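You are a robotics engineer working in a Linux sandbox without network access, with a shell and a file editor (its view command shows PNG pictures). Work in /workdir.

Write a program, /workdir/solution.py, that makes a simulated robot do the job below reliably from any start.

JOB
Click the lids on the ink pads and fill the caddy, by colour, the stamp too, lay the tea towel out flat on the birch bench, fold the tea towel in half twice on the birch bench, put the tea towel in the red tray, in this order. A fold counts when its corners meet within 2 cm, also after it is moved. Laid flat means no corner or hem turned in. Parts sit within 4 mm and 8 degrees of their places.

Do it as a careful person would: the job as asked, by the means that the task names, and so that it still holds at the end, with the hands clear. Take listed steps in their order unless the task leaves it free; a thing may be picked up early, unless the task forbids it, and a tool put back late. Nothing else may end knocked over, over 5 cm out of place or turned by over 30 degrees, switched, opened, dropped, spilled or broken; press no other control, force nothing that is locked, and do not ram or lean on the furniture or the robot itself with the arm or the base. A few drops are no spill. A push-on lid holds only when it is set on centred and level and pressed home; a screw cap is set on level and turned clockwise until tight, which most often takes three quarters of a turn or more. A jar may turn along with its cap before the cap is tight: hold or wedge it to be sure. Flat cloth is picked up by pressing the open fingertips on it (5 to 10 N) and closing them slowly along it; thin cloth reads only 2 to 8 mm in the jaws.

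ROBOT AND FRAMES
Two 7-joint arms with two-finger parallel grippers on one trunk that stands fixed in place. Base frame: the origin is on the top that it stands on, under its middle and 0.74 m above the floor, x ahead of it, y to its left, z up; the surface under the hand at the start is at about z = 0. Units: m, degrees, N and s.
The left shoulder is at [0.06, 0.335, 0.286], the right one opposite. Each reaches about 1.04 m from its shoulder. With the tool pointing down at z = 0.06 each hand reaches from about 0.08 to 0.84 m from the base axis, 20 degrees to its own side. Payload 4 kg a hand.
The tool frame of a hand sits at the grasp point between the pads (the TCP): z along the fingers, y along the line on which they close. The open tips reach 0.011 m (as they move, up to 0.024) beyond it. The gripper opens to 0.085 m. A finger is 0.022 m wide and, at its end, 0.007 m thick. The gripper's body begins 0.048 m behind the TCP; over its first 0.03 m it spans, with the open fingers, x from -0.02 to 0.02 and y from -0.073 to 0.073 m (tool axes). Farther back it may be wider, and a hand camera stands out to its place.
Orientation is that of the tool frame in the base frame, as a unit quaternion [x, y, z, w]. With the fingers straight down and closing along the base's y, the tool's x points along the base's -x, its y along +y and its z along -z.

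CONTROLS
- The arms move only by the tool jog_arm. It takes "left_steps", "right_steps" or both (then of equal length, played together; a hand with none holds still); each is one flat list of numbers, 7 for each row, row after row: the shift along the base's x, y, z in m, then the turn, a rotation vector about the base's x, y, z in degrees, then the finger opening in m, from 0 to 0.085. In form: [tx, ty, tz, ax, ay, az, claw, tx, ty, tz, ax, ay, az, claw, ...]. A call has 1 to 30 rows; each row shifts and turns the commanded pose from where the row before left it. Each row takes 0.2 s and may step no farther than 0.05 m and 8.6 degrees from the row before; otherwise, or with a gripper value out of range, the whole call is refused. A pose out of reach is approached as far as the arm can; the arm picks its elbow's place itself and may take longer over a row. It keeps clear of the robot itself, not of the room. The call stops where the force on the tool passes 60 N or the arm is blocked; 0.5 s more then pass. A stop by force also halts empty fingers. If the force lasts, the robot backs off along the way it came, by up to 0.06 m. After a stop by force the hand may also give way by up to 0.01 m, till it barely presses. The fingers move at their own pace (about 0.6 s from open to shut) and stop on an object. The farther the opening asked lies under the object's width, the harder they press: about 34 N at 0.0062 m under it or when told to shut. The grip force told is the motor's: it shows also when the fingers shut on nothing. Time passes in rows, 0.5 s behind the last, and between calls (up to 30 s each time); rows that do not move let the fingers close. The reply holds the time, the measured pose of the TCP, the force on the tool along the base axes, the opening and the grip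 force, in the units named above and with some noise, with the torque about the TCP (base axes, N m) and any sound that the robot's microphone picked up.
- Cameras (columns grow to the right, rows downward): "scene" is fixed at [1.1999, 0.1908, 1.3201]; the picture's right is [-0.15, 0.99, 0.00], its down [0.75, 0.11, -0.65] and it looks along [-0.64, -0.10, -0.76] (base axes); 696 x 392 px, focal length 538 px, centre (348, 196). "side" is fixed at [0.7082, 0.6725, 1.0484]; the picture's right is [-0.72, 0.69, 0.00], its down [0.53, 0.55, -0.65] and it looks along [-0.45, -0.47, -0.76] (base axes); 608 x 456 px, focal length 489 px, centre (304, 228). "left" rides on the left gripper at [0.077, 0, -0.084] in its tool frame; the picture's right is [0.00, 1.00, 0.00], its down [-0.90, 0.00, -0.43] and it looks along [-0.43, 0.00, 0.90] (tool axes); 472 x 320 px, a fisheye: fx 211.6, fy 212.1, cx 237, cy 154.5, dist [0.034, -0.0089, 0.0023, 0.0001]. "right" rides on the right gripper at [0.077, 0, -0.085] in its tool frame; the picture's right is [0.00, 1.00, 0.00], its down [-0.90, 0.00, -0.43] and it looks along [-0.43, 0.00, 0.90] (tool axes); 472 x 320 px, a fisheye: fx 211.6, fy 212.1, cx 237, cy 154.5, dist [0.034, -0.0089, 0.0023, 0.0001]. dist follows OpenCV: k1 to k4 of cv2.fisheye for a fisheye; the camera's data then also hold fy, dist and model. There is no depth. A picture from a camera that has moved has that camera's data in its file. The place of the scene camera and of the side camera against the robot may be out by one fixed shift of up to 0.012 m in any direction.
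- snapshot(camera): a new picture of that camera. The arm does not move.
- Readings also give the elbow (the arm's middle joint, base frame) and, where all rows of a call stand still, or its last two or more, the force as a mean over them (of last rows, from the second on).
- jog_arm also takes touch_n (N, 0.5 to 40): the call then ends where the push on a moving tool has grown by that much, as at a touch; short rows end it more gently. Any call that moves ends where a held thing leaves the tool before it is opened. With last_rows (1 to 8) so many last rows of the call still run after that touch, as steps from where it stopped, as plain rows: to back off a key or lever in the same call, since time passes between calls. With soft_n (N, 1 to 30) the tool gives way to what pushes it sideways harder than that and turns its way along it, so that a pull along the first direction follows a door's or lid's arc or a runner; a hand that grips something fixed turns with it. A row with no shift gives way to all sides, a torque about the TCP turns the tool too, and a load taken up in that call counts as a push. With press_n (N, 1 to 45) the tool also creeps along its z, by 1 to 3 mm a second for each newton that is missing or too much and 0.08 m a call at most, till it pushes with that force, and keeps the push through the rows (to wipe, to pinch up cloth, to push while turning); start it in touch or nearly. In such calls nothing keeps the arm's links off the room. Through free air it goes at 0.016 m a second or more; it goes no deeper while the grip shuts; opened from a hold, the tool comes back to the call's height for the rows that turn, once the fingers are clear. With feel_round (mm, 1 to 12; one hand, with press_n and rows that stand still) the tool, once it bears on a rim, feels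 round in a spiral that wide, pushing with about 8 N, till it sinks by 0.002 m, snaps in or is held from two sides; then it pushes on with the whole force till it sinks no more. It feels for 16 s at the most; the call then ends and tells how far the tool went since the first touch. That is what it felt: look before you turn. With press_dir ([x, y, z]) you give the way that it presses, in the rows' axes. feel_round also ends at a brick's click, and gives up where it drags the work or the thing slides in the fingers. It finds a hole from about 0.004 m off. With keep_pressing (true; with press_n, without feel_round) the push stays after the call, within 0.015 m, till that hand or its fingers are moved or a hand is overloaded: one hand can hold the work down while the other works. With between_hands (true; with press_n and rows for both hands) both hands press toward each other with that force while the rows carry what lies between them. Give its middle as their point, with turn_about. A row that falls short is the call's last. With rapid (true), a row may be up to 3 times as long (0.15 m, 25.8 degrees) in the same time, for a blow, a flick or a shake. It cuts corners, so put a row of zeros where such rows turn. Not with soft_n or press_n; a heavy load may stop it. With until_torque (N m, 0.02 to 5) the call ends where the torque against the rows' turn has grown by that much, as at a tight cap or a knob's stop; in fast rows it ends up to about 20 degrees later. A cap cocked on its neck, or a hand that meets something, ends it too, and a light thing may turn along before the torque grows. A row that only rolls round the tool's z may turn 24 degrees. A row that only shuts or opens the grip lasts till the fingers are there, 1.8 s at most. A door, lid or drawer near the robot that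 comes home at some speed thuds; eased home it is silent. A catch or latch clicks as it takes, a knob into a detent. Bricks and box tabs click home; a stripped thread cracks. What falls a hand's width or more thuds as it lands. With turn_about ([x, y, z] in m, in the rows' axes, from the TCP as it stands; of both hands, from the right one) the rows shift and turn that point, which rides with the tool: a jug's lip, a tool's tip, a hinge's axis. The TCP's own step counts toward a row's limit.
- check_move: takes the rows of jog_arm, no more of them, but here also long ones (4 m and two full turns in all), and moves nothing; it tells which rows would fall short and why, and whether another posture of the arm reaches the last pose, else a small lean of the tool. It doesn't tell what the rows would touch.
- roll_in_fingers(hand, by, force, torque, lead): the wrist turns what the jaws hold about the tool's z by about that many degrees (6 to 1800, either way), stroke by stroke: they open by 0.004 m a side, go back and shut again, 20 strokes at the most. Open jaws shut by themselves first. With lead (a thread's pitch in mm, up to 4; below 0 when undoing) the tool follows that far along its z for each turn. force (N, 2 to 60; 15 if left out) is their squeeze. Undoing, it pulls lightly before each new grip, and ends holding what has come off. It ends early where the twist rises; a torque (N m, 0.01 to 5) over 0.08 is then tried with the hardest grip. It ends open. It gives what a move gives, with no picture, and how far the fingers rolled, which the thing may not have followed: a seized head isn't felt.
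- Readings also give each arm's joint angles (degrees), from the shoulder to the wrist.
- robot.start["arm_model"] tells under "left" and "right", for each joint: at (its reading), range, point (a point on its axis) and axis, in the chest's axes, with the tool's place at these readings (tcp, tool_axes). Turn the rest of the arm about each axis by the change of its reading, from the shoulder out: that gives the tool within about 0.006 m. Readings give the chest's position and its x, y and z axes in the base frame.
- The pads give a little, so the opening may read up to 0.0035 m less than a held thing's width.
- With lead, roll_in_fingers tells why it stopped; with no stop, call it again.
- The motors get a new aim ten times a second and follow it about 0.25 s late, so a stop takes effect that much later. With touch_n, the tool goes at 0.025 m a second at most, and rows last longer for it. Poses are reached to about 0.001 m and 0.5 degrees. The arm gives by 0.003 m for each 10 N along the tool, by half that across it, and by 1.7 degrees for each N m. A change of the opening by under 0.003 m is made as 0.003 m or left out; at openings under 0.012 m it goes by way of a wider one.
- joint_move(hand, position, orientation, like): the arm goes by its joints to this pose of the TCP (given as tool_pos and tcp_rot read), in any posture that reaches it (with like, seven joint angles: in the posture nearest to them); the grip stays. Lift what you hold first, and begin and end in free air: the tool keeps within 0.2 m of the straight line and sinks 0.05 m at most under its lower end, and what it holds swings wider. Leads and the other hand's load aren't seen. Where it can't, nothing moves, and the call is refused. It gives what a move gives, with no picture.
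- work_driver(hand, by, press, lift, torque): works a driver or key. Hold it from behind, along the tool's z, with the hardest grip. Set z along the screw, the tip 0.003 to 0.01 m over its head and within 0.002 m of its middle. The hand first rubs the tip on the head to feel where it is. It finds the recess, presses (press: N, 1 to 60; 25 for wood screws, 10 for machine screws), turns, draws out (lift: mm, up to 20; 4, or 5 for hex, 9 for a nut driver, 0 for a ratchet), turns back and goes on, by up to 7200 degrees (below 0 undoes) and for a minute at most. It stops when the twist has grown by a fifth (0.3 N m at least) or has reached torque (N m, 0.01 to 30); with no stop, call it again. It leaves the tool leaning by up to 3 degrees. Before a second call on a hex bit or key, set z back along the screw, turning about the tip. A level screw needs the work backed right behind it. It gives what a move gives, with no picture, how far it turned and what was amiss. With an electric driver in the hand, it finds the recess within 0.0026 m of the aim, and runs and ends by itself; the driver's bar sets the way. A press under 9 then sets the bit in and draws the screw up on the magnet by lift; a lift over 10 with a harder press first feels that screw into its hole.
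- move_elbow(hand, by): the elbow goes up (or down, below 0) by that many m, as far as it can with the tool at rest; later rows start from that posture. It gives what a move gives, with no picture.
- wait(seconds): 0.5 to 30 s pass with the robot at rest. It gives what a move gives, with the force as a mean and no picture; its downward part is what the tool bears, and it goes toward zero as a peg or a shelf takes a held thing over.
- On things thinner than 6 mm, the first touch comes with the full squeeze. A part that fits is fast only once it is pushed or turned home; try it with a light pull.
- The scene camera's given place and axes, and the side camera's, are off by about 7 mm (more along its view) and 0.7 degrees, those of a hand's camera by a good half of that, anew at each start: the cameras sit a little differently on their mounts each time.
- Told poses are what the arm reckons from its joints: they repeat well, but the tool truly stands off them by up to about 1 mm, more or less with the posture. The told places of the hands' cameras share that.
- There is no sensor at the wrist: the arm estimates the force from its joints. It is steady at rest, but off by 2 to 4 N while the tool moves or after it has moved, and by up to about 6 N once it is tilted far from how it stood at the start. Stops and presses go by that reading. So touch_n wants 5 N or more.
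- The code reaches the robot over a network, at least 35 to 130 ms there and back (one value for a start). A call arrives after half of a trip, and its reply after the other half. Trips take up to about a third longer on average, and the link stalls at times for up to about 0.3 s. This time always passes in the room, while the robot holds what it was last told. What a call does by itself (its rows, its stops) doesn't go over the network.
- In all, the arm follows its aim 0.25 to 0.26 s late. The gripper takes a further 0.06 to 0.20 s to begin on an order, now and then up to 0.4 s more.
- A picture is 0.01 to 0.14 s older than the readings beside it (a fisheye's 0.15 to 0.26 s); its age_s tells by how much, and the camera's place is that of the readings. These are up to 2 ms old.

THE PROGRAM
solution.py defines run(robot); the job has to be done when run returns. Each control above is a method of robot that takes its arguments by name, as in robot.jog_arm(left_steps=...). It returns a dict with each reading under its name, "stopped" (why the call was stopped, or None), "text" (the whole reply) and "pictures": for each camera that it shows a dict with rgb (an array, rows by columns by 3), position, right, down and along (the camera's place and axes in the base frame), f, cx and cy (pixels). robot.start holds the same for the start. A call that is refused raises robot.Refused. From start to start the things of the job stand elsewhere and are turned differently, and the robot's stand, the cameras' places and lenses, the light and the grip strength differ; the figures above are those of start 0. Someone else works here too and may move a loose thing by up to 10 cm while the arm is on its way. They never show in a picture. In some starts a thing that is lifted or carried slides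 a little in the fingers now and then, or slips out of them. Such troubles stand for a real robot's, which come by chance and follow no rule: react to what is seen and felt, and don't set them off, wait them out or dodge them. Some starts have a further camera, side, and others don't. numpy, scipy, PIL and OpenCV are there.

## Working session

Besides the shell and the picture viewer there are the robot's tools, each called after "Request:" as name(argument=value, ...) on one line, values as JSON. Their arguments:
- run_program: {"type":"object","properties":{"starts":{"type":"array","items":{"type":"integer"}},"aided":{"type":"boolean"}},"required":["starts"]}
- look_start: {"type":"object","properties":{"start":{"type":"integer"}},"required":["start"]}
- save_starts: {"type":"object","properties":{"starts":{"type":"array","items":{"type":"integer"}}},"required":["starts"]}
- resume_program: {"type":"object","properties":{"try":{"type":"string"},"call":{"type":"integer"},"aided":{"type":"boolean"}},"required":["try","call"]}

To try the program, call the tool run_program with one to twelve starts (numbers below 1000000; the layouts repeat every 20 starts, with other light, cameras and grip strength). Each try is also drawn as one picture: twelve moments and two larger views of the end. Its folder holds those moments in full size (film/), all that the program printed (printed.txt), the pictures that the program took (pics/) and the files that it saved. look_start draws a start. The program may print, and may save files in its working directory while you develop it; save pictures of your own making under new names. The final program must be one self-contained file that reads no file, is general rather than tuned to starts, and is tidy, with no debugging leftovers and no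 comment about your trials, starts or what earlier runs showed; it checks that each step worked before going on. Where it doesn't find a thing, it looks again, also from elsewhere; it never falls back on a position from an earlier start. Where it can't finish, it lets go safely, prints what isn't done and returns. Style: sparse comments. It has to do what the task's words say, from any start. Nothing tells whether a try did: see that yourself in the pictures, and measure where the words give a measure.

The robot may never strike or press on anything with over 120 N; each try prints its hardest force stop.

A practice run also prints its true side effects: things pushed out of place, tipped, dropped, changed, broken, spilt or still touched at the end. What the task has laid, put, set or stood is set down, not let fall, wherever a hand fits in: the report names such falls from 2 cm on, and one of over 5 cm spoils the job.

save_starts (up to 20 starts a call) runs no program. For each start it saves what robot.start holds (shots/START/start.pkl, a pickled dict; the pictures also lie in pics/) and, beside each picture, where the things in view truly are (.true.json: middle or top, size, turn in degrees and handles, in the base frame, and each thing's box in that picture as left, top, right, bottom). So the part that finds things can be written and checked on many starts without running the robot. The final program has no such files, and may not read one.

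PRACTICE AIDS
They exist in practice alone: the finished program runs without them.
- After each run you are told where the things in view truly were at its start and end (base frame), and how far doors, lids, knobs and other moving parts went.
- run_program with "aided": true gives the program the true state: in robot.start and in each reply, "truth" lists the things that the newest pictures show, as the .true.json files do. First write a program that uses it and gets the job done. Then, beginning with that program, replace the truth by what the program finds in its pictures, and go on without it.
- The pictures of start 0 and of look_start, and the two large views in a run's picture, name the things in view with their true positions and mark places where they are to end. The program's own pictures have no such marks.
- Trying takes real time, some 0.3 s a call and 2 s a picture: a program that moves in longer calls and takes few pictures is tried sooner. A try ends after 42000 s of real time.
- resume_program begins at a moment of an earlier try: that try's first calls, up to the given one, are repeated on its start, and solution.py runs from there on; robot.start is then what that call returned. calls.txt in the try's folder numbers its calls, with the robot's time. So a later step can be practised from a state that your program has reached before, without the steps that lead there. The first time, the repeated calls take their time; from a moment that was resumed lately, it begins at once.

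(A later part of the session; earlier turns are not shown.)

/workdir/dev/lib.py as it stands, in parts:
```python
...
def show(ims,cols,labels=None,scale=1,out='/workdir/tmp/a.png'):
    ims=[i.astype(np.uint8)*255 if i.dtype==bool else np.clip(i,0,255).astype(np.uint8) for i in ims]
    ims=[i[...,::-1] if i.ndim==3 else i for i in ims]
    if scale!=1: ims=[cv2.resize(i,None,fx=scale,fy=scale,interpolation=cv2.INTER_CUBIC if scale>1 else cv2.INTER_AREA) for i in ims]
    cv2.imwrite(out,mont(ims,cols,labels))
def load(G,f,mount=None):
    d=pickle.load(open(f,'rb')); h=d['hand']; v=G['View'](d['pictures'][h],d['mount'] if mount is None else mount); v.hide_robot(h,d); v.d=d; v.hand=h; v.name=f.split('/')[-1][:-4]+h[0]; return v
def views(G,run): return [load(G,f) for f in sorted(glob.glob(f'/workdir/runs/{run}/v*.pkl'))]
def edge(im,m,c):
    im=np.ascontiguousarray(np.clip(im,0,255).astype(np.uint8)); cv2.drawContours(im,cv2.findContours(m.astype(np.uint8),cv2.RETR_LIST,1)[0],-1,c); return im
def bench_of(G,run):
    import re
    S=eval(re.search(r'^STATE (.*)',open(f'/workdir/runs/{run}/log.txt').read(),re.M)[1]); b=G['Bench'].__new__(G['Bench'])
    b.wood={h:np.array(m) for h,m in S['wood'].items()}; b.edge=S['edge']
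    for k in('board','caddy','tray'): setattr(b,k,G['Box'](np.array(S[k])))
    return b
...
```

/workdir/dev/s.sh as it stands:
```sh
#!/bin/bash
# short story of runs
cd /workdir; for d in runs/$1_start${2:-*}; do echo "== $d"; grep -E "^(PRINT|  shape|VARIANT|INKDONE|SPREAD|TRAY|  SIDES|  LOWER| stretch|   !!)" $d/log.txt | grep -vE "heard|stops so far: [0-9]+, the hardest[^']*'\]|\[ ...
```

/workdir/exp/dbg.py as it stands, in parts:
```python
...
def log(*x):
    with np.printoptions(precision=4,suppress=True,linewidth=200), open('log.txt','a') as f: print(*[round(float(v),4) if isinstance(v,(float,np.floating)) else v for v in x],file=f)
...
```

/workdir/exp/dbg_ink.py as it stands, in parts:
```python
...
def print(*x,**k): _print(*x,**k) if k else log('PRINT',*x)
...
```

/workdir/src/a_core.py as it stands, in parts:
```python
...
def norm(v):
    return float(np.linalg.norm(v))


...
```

Request:
run_program(starts=[20,24,25,27,30,31,33,36,38,39], aided=true)

```text
start 20: the program ran to its end; ended at 727 s after 396 calls; force stops 0; side effects: none; picture: runs/053_start20/film.png
truly, at the start (base frame, m): round ink pad middle [0.352, -0.387, 0.02], turned 90.0 degrees; round ink pad middle [0.413, -0.222, 0.02], turned -4.0 degrees; round ink pad middle [0.511, -0.285, 0.02], turned -10.0 degrees; round ink pad middle [0.349, -0.221, 0.02], turned -154.0 degrees; star stamp middle [0.41, -0.331, 0.031], turned 76.0 degrees; ink pad lid middle [0.472, -0.229, 0.014], turned 96.0 degrees; ink pad lid middle [0.418, -0.428, 0.014], turned -73.0 degrees; ink pad lid middle [0.352, -0.315, 0.014], turned -90.0 degrees; ink pad lid middle [0.523, -0.5, 0.008], turned -140.0 degrees; tea towel middle [0.275, 0.039, 0.023], its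 own corners [[0.381, 0.094, 0.001], [0.293, 0.033, 0.001], [0.182, 0.112, 0.001], [0.245, 0.072, 0.019]], 17% lying open; birch bench top [0.165, 0.03, 0.0], turned 90.0 degrees; towel tray top [0.301, 0.362, 0.004], turned 81.0 degrees; ink board middle [0.36, -0.315, 0.003], turned 90.0 degrees; ink caddy middle [0.258, -0.315, 0.013], turned 90.0 degrees; red tray middle [0.301, 0.362, 0.018], turned 81.0 degrees
truly, at the end (base frame, m): round ink pad middle [0.285, -0.349, 0.026], turned 100.0 degrees; round ink pad middle [0.286, -0.283, 0.026], turned 25.0 degrees; round ink pad middle [0.231, -0.381, 0.026], turned 60.0 degrees; round ink pad middle [0.231, -0.249, 0.026], turned -165.0 degrees; star stamp middle [0.231, -0.315, 0.037], turned 76.0 degrees; ink pad lid middle [0.285, -0.349, 0.04], turned 106.0 degrees; ink pad lid middle [0.286, -0.283, 0.04], turned 11.0 degrees; ink pad lid middle [0.231, -0.381, 0.04], turned -30.0 degrees; ink pad lid middle [0.231, -0.249, 0.04], turned -148.0 degrees; tea towel middle [0.302, 0.367, 0.008], its own corners [[0.421, 0.432, 0.005], [0.423, 0.425, 0.006], [0.417, 0.418, 0.013], [0.412, 0.42, 0.025]], 27% lying open; birch bench top [0.165, 0.03, 0.0], turned 90.0 degrees; towel tray top [0.301, 0.362, 0.004], turned 81.0 degrees; ink board middle [0.36, -0.315, 0.003], turned 90.0 degrees; ink caddy middle [0.258, -0.315, 0.013], turned 90.0 degrees; red tray middle [0.301, 0.362, 0.018], turned 81.0 degrees; yellow t-shirt middle [0.209, -0.57, 0.032], its own corners (two of the hem, then the upper outer ends) [[0.205, -0.491, 0.001], [0.213, -0.563, 0.001], [0.111, -0.619, 0.001], [0.286, -0.515, 0.001]], the middle of its top edge [0.187, -0.654, 0.005], 20% lying open

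start 24: the program ran to its end; ended at 1472 s after 709 calls; force stops 0; side effects: none; picture: runs/053_start24/film.png
truly, at the start (base frame, m): round ink pad middle [0.352, -0.437, 0.02], turned 90.0 degrees; round ink pad middle [0.418, -0.293, 0.02], turned 90.0 degrees; round ink pad middle [0.506, -0.357, 0.02], turned 63.0 degrees; round ink pad middle [0.352, -0.293, 0.02], turned 90.0 degrees; star stamp middle [0.418, -0.365, 0.031], turned 90.0 degrees; ink pad lid middle [0.47, -0.268, 0.014], turned 2.0 degrees; ink pad lid middle [0.418, -0.437, 0.014], turned -90.0 degrees; ink pad lid middle [0.352, -0.365, 0.014], turned -90.0 degrees; ink pad lid middle [0.474, -0.474, 0.014], turned 11.0 degrees; tea towel middle [0.389, 0.022, 0.02], its own corners [[0.504, 0.072, 0.001], [0.406, 0.023, 0.001], [0.284, 0.092, 0.001], [0.412, -0.066, 0.001]], 20% lying open; birch bench top [0.165, -0.02, 0.0], turned 90.0 degrees; towel tray top [0.37, 0.279, 0.004], turned 85.0 degrees; red tray middle [0.37, 0.279, 0.018], turned 85.0 degrees; ink board middle [0.36, -0.365, 0.003], turned 90.0 degrees; ink caddy middle [0.258, -0.365, 0.013], turned 90.0 degrees
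truly, at the end (base frame, m): round ink pad middle [0.286, -0.399, 0.026], turned 90.0 degrees; round ink pad middle [0.287, -0.332, 0.026], turned 110.0 degrees; round ink pad middle [0.233, -0.431, 0.026], turned 132.0 degrees; round ink pad middle [0.232, -0.299, 0.026], turned 85.0 degrees; star stamp middle [0.231, -0.365, 0.037], turned 90.0 degrees; ink pad lid middle [0.286, -0.399, 0.04], turned -18.0 degrees; ink pad lid middle [0.287, -0.332, 0.04], turned -70.0 degrees; ink pad lid middle [0.233, -0.431, 0.04], turned -31.0 degrees; ink pad lid middle [0.232, -0.299, 0.04], turned 73.0 degrees; tea towel middle [0.318, -0.08, 0.003], its own corners [[0.098, -0.008, 0.001], [0.101, 0.002, 0.008], [0.537, 0.002, 0.002], [0.535, -0.003, 0.001]], 51% lying open; birch bench top [0.165, -0.02, 0.0], turned 90.0 degrees; towel tray top [0.37, 0.279, 0.004], turned 85.0 degrees; ink board middle [0.36, -0.365, 0.003], turned 90.0 degrees; red tray middle [0.37, 0.279, 0.018], turned 85.0 degrees; ink caddy middle [0.259, -0.365, 0.013], turned 90.0 degrees

start 25: the program ran to its end; ended at 639 s after 394 calls; force stops 0; side effects: none; picture: runs/053_start25/film.png
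truly, at the start (base frame, m): round ink pad middle [0.353, -0.397, 0.02], turned -10.0 degrees; round ink pad middle [0.406, -0.208, 0.02], turned -21.0 degrees; round ink pad middle [0.514, -0.316, 0.02], turned 16.0 degrees; round ink pad middle [0.352, -0.243, 0.02], turned 90.0 degrees; star stamp middle [0.418, -0.315, 0.031], turned 90.0 degrees; ink pad lid middle [0.486, -0.201, 0.013], turned -2.0 degrees; ink pad lid middle [0.42, -0.405, 0.014], turned 95.0 degrees; ink pad lid middle [0.352, -0.315, 0.014], turned -90.0 degrees; ink pad lid middle [0.504, -0.378, 0.014], turned -47.0 degrees; tea towel middle [0.323, 0.068, 0.019], its own corners [[0.445, 0.093, 0.001], [0.35, 0.058, 0.002], [0.253, 0.14, 0.001], [0.273, 0.005, 0.024]], 21% lying open; birch bench top [0.165, 0.03, 0.0], turned 90.0 degrees; towel tray top [0.329, 0.324, 0.004], turned 85.0 degrees; red tray middle [0.329, 0.324, 0.018], turned 85.0 degrees; ink board middle [0.36, -0.315, 0.003], turned 90.0 degrees; ink caddy middle [0.258, -0.315, 0.013], turned 90.0 degrees
truly, at the end (base frame, m): round ink pad middle [0.286, -0.349, 0.026], turned -1.0 degrees; round ink pad middle [0.286, -0.282, 0.026], turned 69.0 degrees; round ink pad middle [0.231, -0.382, 0.026], turned 66.0 degrees; round ink pad middle [0.352, -0.243, 0.02], turned 90.0 degrees; star stamp middle [0.232, -0.315, 0.037], turned 91.0 degrees; ink pad lid middle [0.286, -0.349, 0.04], turned 60.0 degrees; ink pad lid middle [0.286, -0.282, 0.04], turned 124.0 degrees; ink pad lid middle [0.231, -0.382, 0.04], turned -71.0 degrees; ink pad lid middle [0.504, -0.378, 0.014], turned -47.0 degrees; tea towel middle [0.323, 0.068, 0.019], its own corners [[0.445, 0.093, 0.001], [0.35, 0.058, 0.002], [0.253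, 0.14, 0.001], [0.273, 0.005, 0.024]], 21% lying open; birch bench top [0.165, 0.03, 0.0], turned 90.0 degrees; towel tray top [0.329, 0.324, 0.004], turned 85.0 degrees; ink board middle [0.36, -0.315, 0.003], turned 90.0 degrees; ink caddy middle [0.258, -0.315, 0.013], turned 90.0 degrees; red tray middle [0.329, 0.324, 0.018], turned 85.0 degrees

start 27: the program ran to its end; ended at 1427 s after 679 calls; force stops 0; side effects: none; picture: runs/053_start27/film.png
truly, at the start (base frame, m): round ink pad middle [0.352, -0.387, 0.02], turned 90.0 degrees; round ink pad middle [0.409, -0.227, 0.02], turned 104.0 degrees; round ink pad middle [0.504, -0.31, 0.02], turned -57.0 degrees; round ink pad middle [0.352, -0.243, 0.02], turned 90.0 degrees; star stamp middle [0.418, -0.315, 0.031], turned 90.0 degrees; ink pad lid middle [0.503, -0.251, 0.014], turned -81.0 degrees; ink pad lid middle [0.404, -0.417, 0.014], turned 93.0 degrees; ink pad lid middle [0.353, -0.332, 0.014], turned -111.0 degrees; ink pad lid middle [0.477, -0.433, 0.012], turned 82.0 degrees; tea towel middle [0.311, 0.089, 0.021], its own corners [[0.429, 0.139, 0.001], [0.354, 0.088, 0.001], [0.241, 0.156, 0.001], [0.249, 0.117, 0.033]], 18% lying open; birch bench top [0.165, 0.03, 0.0], turned 90.0 degrees; towel tray top [0.368, 0.417, 0.004], turned 77.0 degrees; red tray middle [0.368, 0.417, 0.018], turned 77.0 degrees; ink board middle [0.36, -0.315, 0.003], turned 90.0 degrees; ink caddy middle [0.258, -0.315, 0.013], turned 90.0 degrees
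truly, at the end (base frame, m): round ink pad middle [0.286, -0.349, 0.026], turned 99.0 degrees; round ink pad middle [0.287, -0.282, 0.026], turned 134.0 degrees; round ink pad middle [0.233, -0.381, 0.026], turned 13.0 degrees; round ink pad middle [0.231, -0.248, 0.026], turned 70.0 degrees; star stamp middle [0.232, -0.316, 0.037], turned 90.0 degrees; ink pad lid middle [0.286, -0.349, 0.04], turned -84.0 degrees; ink pad lid middle [0.287, -0.282, 0.04], turned 162.0 degrees; ink pad lid middle [0.233, -0.381, 0.04], turned -121.0 degrees; ink pad lid middle [0.231, -0.248, 0.04], turned 121.0 degrees; tea towel middle [0.382, 0.426, 0.008], its own corners [[0.5, 0.481, 0.019], [0.503, 0.485, 0.005], [0.496, 0.475, 0.02], [0.498, 0.473, 0.018]], 27% lying open; birch bench top [0.165, 0.03, 0.0], turned 90.0 degrees; towel tray top [0.368, 0.417, 0.004], turned 77.0 degrees; ink board middle [0.36, -0.315, 0.003], turned 90.0 degrees; red tray middle [0.368, 0.417, 0.018], turned 77.0 degrees; ink caddy middle [0.259, -0.315, 0.013], turned 90.0 degrees; yellow t-shirt middle [0.209, -0.57, 0.032], its own corners (two of the hem, then the upper outer ends) [[0.205, -0.491, 0.001], [0.213, -0.563, 0.001], [0.111, -0.619, 0.001], [0.286, -0.515, 0.001]], the middle of its top edge [0.187, -0.654, 0.005], 20% lying open

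start 30: the program ran to its end; ended at 1180 s after 588 calls; force stops 0; side effects: none; picture: runs/053_start30/film.png
truly, at the start (base frame, m): round ink pad middle [0.352, -0.387, 0.02], turned 90.0 degrees; round ink pad middle [0.419, -0.282, 0.02], turned -56.0 degrees; round ink pad middle [0.484, -0.315, 0.02], turned 90.0 degrees; round ink pad middle [0.352, -0.243, 0.02], turned 90.0 degrees; star stamp middle [0.427, -0.348, 0.031], turned 144.0 degrees; ink pad lid middle [0.528, -0.218, 0.012], turned -78.0 degrees; ink pad lid middle [0.424, -0.428, 0.014], turned 73.0 degrees; ink pad lid middle [0.352, -0.315, 0.014], turned -90.0 degrees; ink pad lid middle [0.535, -0.376, 0.012], turned 47.0 degrees; tea towel middle [0.267, 0.042, 0.019], its own corners [[0.363, 0.098, 0.001], [0.285, 0.042, 0.001], [0.182, 0.104, 0.001], [0.269, -0.029, 0.001]], 22% lying open; birch bench top [0.165, 0.03, 0.0], turned 90.0 degrees; towel tray top [0.327, 0.335, 0.004], turned 66.0 degrees; red tray middle [0.327, 0.335, 0.018], turned 66.0 degrees; ink board middle [0.36, -0.315, 0.003], turned 90.0 degrees; ink caddy middle [0.258, -0.315, 0.013], turned 90.0 degrees
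truly, at the end (base frame, m): round ink pad middle [0.287, -0.348, 0.026], turned 100.0 degrees; round ink pad middle [0.287, -0.282, 0.026], turned -26.0 degrees; round ink pad middle [0.232, -0.381, 0.026], turned 160.0 degrees; round ink pad middle [0.232, -0.248, 0.026], turned 70.0 degrees; star stamp middle [0.232, -0.315, 0.037], turned 144.0 degrees; ink pad lid middle [0.287, -0.348, 0.04], turned -99.0 degrees; ink pad lid middle [0.287, -0.282, 0.04], turned 165.0 degrees; ink pad lid middle [0.232, -0.381, 0.04], turned -21.0 degrees; ink pad lid middle [0.232, -0.248, 0.04], turned 28.0 degrees; tea towel middle [0.344, 0.33, 0.009], its own corners [[0.467, 0.358, 0.015], [0.461, 0.361, 0.015], [0.444, 0.379, 0.005], [0.471, 0.361, 0.005]], 26% lying open; birch bench top [0.165, 0.03, 0.0], turned 90.0 degrees; towel tray top [0.327, 0.335, 0.004], turned 66.0 degrees; ink board middle [0.36, -0.315, 0.003], turned 90.0 degrees; red tray middle [0.327, 0.335, 0.018], turned 66.0 degrees; ink caddy middle [0.259, -0.315, 0.013], turned 90.0 degrees; yellow t-shirt middle [0.209, -0.57, 0.032], its own corners (two of the hem, then the upper outer ends) [[0.205, -0.491, 0.001], [0.213, -0.563, 0.001], [0.111, -0.619, 0.001], [0.286, -0.515, 0.001]], the middle of its top edge [0.187, -0.654, 0.005], 20% lying open

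start 31: the program ran to its end; ended at 802 s after 426 calls; force stops 0; side effects: none; picture: runs/053_start31/film.png
truly, at the start (base frame, m): round ink pad middle [0.345, -0.393, 0.02], turned -172.0 degrees; round ink pad middle [0.408, -0.196, 0.018], turned -162.0 degrees; round ink pad middle [0.484, -0.315, 0.02], turned 90.0 degrees; round ink pad middle [0.357, -0.264, 0.02], turned 3.0 degrees; star stamp middle [0.418, -0.315, 0.031], turned 90.0 degrees; ink pad lid middle [0.505, -0.206, 0.014], turned 121.0 degrees; ink pad lid middle [0.418, -0.387, 0.014], turned -90.0 degrees; ink pad lid middle [0.352, -0.315, 0.014], turned -90.0 degrees; ink pad lid middle [0.482, -0.43, 0.013], turned 125.0 degrees; tea towel middle [0.352, 0.021, 0.022], its own corners [[0.455, 0.097, 0.001], [0.362, 0.045, 0.001], [0.251, 0.071, 0.001], [0.42, -0.04, 0.001]], 20% lying open; birch bench top [0.165, 0.03, 0.0], turned 90.0 degrees; towel tray top [0.353, 0.378, 0.004], turned 84.0 degrees; red tray middle [0.353, 0.378, 0.018], turned 84.0 degrees; ink board middle [0.36, -0.315, 0.003], turned 90.0 degrees; ink caddy middle [0.258, -0.315, 0.013], turned 90.0 degrees
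truly, at the end (base frame, m): round ink pad middle [0.286, -0.349, 0.026], turned -161.0 degrees; round ink pad middle [0.285, -0.282, 0.026], turned -54.0 degrees; round ink pad middle [0.232, -0.381, 0.026], turned 160.0 degrees; round ink pad middle [0.231, -0.249, 0.026], turned -7.0 degrees; star stamp middle [0.231, -0.315, 0.037], turned 90.0 degrees; ink pad lid middle [0.286, -0.349, 0.04], turned -168.0 degrees; ink pad lid middle [0.285, -0.282, 0.04], turned -60.0 degrees; ink pad lid middle [0.232, -0.381, 0.04], turned 10.0 degrees; ink pad lid middle [0.231, -0.249, 0.04], turned 171.0 degrees; tea towel middle [0.36, 0.382, 0.008], its own corners [[0.462, 0.453, 0.015], [0.463, 0.454, 0.011], [0.47, 0.461, 0.008], [0.468, 0.464, 0.005]], 26% lying open; birch bench top [0.165, 0.03, 0.0], turned 90.0 degrees; towel tray top [0.353, 0.378, 0.004], turned 84.0 degrees; red tray middle [0.353, 0.378, 0.018], turned 84.0 degrees; ink board middle [0.36, -0.315, 0.003], turned 90.0 degrees; ink caddy middle [0.259, -0.315, 0.013], turned 90.0 degrees; yellow t-shirt middle [0.209, -0.57, 0.032], its own corners (two of the hem, then the upper outer ends) [[0.205, -0.491, 0.001], [0.213, -0.563, 0.001], [0.111, -0.619, 0.001], [0.286, -0.515, 0.001]], the middle of its top edge [0.187, -0.654, 0.005], 20% lying open

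start 33: the program ran to its end; ended at 763 s after 415 calls; force stops 0; side effects: none; picture: runs/053_start33/film.png
truly, at the start (base frame, m): round ink pad middle [0.352, -0.387, 0.02], turned 90.0 degrees; round ink pad middle [0.428, -0.198, 0.019], turned 81.0 degrees; round ink pad middle [0.484, -0.315, 0.02], turned 90.0 degrees; round ink pad middle [0.363, -0.241, 0.02], turned -8.0 degrees; star stamp middle [0.423, -0.302, 0.031], turned 20.0 degrees; ink pad lid middle [0.529, -0.241, 0.013], turned 167.0 degrees; ink pad lid middle [0.418, -0.387, 0.014], turned -90.0 degrees; ink pad lid middle [0.352, -0.315, 0.014], turned -90.0 degrees; ink pad lid middle [0.535, -0.378, 0.012], turned -13.0 degrees; tea towel middle [0.334, 0.049, 0.021], its own corners [[0.457, 0.114, 0.001], [0.36, 0.046, 0.001], [0.216, 0.114, 0.002], [0.254, 0.074, 0.031]], 18% lying open; birch bench top [0.165, 0.03, 0.0], turned 90.0 degrees; towel tray top [0.382, 0.357, 0.004], turned 96.0 degrees; red tray middle [0.382, 0.357, 0.018], turned 96.0 degrees; ink board middle [0.36, -0.315, 0.003], turned 90.0 degrees; ink caddy middle [0.258, -0.315, 0.013], turned 90.0 degrees
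truly, at the end (base frame, m): round ink pad middle [0.287, -0.349, 0.026], turned 100.0 degrees; round ink pad middle [0.286, -0.281, 0.026], turned 166.0 degrees; round ink pad middle [0.232, -0.381, 0.026], turned 160.0 degrees; round ink pad middle [0.231, -0.249, 0.026], turned -19.0 degrees; star stamp middle [0.232, -0.316, 0.037], turned 20.0 degrees; ink pad lid middle [0.287, -0.349, 0.04], turned 154.0 degrees; ink pad lid middle [0.286, -0.281, 0.04], turned -60.0 degrees; ink pad lid middle [0.232, -0.381, 0.04], turned -30.0 degrees; ink pad lid middle [0.231, -0.249, 0.04], turned -40.0 degrees; tea towel middle [0.385, 0.368, 0.008], its own corners [[0.487, 0.444, 0.018], [0.489, 0.445, 0.009], [0.491, 0.449, 0.006], [0.489, 0.451, 0.005]], 26% lying open; birch bench top [0.165, 0.03, 0.0], turned 90.0 degrees; towel tray top [0.382, 0.357, 0.004], turned 96.0 degrees; red tray middle [0.382, 0.357, 0.018], turned 96.0 degrees; ink board middle [0.36, -0.315, 0.003], turned 90.0 degrees; ink caddy middle [0.259, -0.315, 0.013], turned 90.0 degrees; yellow t-shirt middle [0.209, -0.57, 0.032], its own corners (two of the hem, then the upper outer ends) [[0.205, -0.491, 0.001], [0.213, -0.563, 0.001], [0.111, -0.619, 0.001], [0.286, -0.515, 0.001]], the middle of its top edge [0.187, -0.654, 0.005], 20% lying open

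start 36: the program ran to its end; ended at 1366 s after 706 calls; force stops 0; side effects: towel is still touched; picture: runs/053_start36/film.png
truly, at the start (base frame, m): round ink pad middle [0.352, -0.387, 0.02], turned 90.0 degrees; round ink pad middle [0.418, -0.243, 0.02], turned 90.0 degrees; round ink pad middle [0.484, -0.315, 0.02], turned 90.0 degrees; round ink pad middle [0.352, -0.243, 0.02], turned 90.0 degrees; star stamp middle [0.418, -0.315, 0.031], turned 90.0 degrees; ink pad lid middle [0.484, -0.243, 0.014], turned -90.0 degrees; ink pad lid middle [0.443, -0.397, 0.014], turned 179.0 degrees; ink pad lid middle [0.352, -0.315, 0.014], turned -90.0 degrees; ink pad lid middle [0.53, -0.415, 0.012], turned -56.0 degrees; tea towel middle [0.27, 0.081, 0.019], its own corners [[0.368, 0.147, 0.001], [0.29, 0.077, 0.001], [0.165, 0.142, 0.001], [0.289, -0.014, 0.001]], 21% lying open; birch bench top [0.165, 0.03, 0.0], turned 90.0 degrees; towel tray top [0.361, 0.333, 0.004], turned 96.0 degrees; red tray middle [0.361, 0.333, 0.018], turned 96.0 degrees; ink board middle [0.36, -0.315, 0.003], turned 90.0 degrees; ink caddy middle [0.258, -0.315, 0.013], turned 90.0 degrees
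truly, at the end (base frame, m): round ink pad middle [0.285, -0.349, 0.026], turned 90.0 degrees; round ink pad middle [0.286, -0.282, 0.026], turned 119.0 degrees; round ink pad middle [0.232, -0.381, 0.026], turned 160.0 degrees; round ink pad middle [0.232, -0.25, 0.026], turned 90.0 degrees; star stamp middle [0.231, -0.316, 0.037], turned 91.0 degrees; ink pad lid middle [0.285, -0.349, 0.04], turned -91.0 degrees; ink pad lid middle [0.286, -0.282, 0.04], turned -161.0 degrees; ink pad lid middle [0.232, -0.381, 0.04], turned -31.0 degrees; ink pad lid middle [0.232, -0.25, 0.04], turned -45.0 degrees; tea towel middle [0.45, -0.001, 0.028], its own corners [[0.413, 0.187, 0.161], [0.305, 0.037, 0.003], [0.472, -0.228, 0.007], [0.346, -0.067, 0.015]], 36% lying open; birch bench top [0.165, 0.03, 0.0], turned 90.0 degrees; towel tray top [0.361, 0.333, 0.004], turned 96.0 degrees; red tray middle [0.361, 0.333, 0.018], turned 96.0 degrees; ink board middle [0.36, -0.315, 0.003], turned 90.0 degrees; ink caddy middle [0.258, -0.315, 0.013], turned 90.0 degrees

start 38: the program ran to its end; ended at 826 s after 425 calls; force stops 0; side effects: none; picture: runs/053_start38/film.png
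truly, at the start (base frame, m): round ink pad middle [0.355, -0.436, 0.018], turned -164.0 degrees; round ink pad middle [0.418, -0.243, 0.02], turned 90.0 degrees; round ink pad middle [0.484, -0.315, 0.02], turned 90.0 degrees; round ink pad middle [0.352, -0.243, 0.02], turned 90.0 degrees; star stamp middle [0.418, -0.315, 0.031], turned 90.0 degrees; ink pad lid middle [0.497, -0.235, 0.014], turned -40.0 degrees; ink pad lid middle [0.445, -0.432, 0.012], turned 28.0 degrees; ink pad lid middle [0.349, -0.301, 0.014], turned -97.0 degrees; ink pad lid middle [0.508, -0.396, 0.014], turned -180.0 degrees; tea towel middle [0.323, 0.015, 0.022], its own corners [[0.434, 0.057, 0.001], [0.34, 0.016, 0.001], [0.254, 0.09, 0.001], [0.331, -0.024, 0.002]], 19% lying open; birch bench top [0.165, 0.03, 0.0], turned 90.0 degrees; towel tray top [0.348, 0.373, 0.004], turned 94.0 degrees; ink board middle [0.36, -0.315, 0.003], turned 90.0 degrees; ink caddy middle [0.258, -0.315, 0.013], turned 90.0 degrees; red tray middle [0.348, 0.373, 0.018], turned 94.0 degrees
truly, at the end (base frame, m): round ink pad middle [0.287, -0.349, 0.026], turned -95.0 degrees; round ink pad middle [0.286, -0.283, 0.026], turned 119.0 degrees; round ink pad middle [0.232, -0.382, 0.026], turned 162.0 degrees; round ink pad middle [0.233, -0.25, 0.026], turned 70.0 degrees; star stamp middle [0.233, -0.316, 0.037], turned 90.0 degrees; ink pad lid middle [0.287, -0.349, 0.04], turned -30.0 degrees; ink pad lid middle [0.286, -0.283, 0.04], turned 116.0 degrees; ink pad lid middle [0.232, -0.382, 0.04], turned -4.0 degrees; ink pad lid middle [0.233, -0.25, 0.04], turned 172.0 degrees; tea towel middle [0.355, 0.376, 0.008], its own corners [[0.46, 0.456, 0.009], [0.456, 0.464, 0.005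], [0.455, 0.453, 0.016], [0.459, 0.452, 0.01]], 26% lying open; birch bench top [0.165, 0.03, 0.0], turned 90.0 degrees; towel tray top [0.348, 0.373, 0.004], turned 94.0 degrees; ink board middle [0.36, -0.315, 0.003], turned 90.0 degrees; ink caddy middle [0.259, -0.316, 0.013], turned 90.0 degrees; red tray middle [0.348, 0.373, 0.018], turned 94.0 degrees; yellow t-shirt middle [0.214, -0.59, 0.028], its own corners (two of the hem, then the upper outer ends) [[0.206, -0.496, 0.002], [0.207, -0.563, 0.002], [0.111, -0.619, 0.001], [0.286, -0.516, 0.001]], the middle of its top edge [0.18, -0.657, 0.003], 22% lying open

start 39: the program ran to its end; ended at 1466 s after 703 calls; force stops 0; side effects: tee was pushed out of place; tee is still touched; picture: runs/053_start39/film.png
truly, at the start (base frame, m): round ink pad middle [0.352, -0.387, 0.02], turned 90.0 degrees; round ink pad middle [0.418, -0.243, 0.02], turned 90.0 degrees; round ink pad middle [0.484, -0.315, 0.02], turned 90.0 degrees; round ink pad middle [0.356, -0.22, 0.02], turned 110.0 degrees; star stamp middle [0.429, -0.3, 0.031], turned 109.0 degrees; ink pad lid middle [0.486, -0.228, 0.014], turned -102.0 degrees; ink pad lid middle [0.427, -0.42, 0.014], turned 17.0 degrees; ink pad lid middle [0.352, -0.315, 0.014], turned -90.0 degrees; ink pad lid middle [0.506, -0.42, 0.014], turned -148.0 degrees; tea towel middle [0.263, 0.081, 0.021], its own corners [[0.4, 0.137, 0.001], [0.287, 0.073, 0.001], [0.179, 0.14, 0.001], [0.286, 0.045, 0.008]], 20% lying open; birch bench top [0.165, 0.03, 0.0], turned 90.0 degrees; towel tray top [0.348, 0.33, 0.004], turned 73.0 degrees; ink board middle [0.36, -0.315, 0.003], turned 90.0 degrees; red tray middle [0.348, 0.33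, 0.018], turned 73.0 degrees; ink caddy middle [0.258, -0.315, 0.013], turned 90.0 degrees
truly, at the end (base frame, m): round ink pad middle [0.286, -0.349, 0.026], turned 99.0 degrees; round ink pad middle [0.286, -0.283, 0.026], turned 129.0 degrees; round ink pad middle [0.23, -0.38, 0.026], turned 156.0 degrees; round ink pad middle [0.232, -0.249, 0.026], turned 98.0 degrees; star stamp middle [0.232, -0.316, 0.037], turned 110.0 degrees; ink pad lid middle [0.286, -0.349, 0.04], turned -93.0 degrees; ink pad lid middle [0.286, -0.283, 0.04], turned 106.0 degrees; ink pad lid middle [0.23, -0.38, 0.04], turned -34.0 degrees; ink pad lid middle [0.232, -0.249, 0.04], turned -99.0 degrees; tea towel middle [0.359, 0.335, 0.008], its own corners [[0.479, 0.377, 0.012], [0.474, 0.38, 0.017], [0.484, 0.388, 0.005], [0.483, 0.385, 0.012]], 27% lying open; birch bench top [0.165, 0.03, 0.0], turned 90.0 degrees; towel tray top [0.346, 0.331, 0.004], turned 72.0 degrees; yellow t-shirt middle [0.218, -0.481, 0.029], its own corners (two of the hem, then the upper outer ends) [[0.209, -0.451, 0.001], [0.209, -0.513, 0.01], [0.174, -0.607, 0.003], [0.291, -0.462, 0.001]], the middle of its top edge [0.216, -0.603, 0.005], 24% lying open; ink caddy middle [0.258, -0.316, 0.013], turned 90.0 degrees; ink board middle [0.36, -0.316, 0.003], turned 90.0 degrees; red tray middle [0.346, 0.331, 0.018], turned 72.0 degrees
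```

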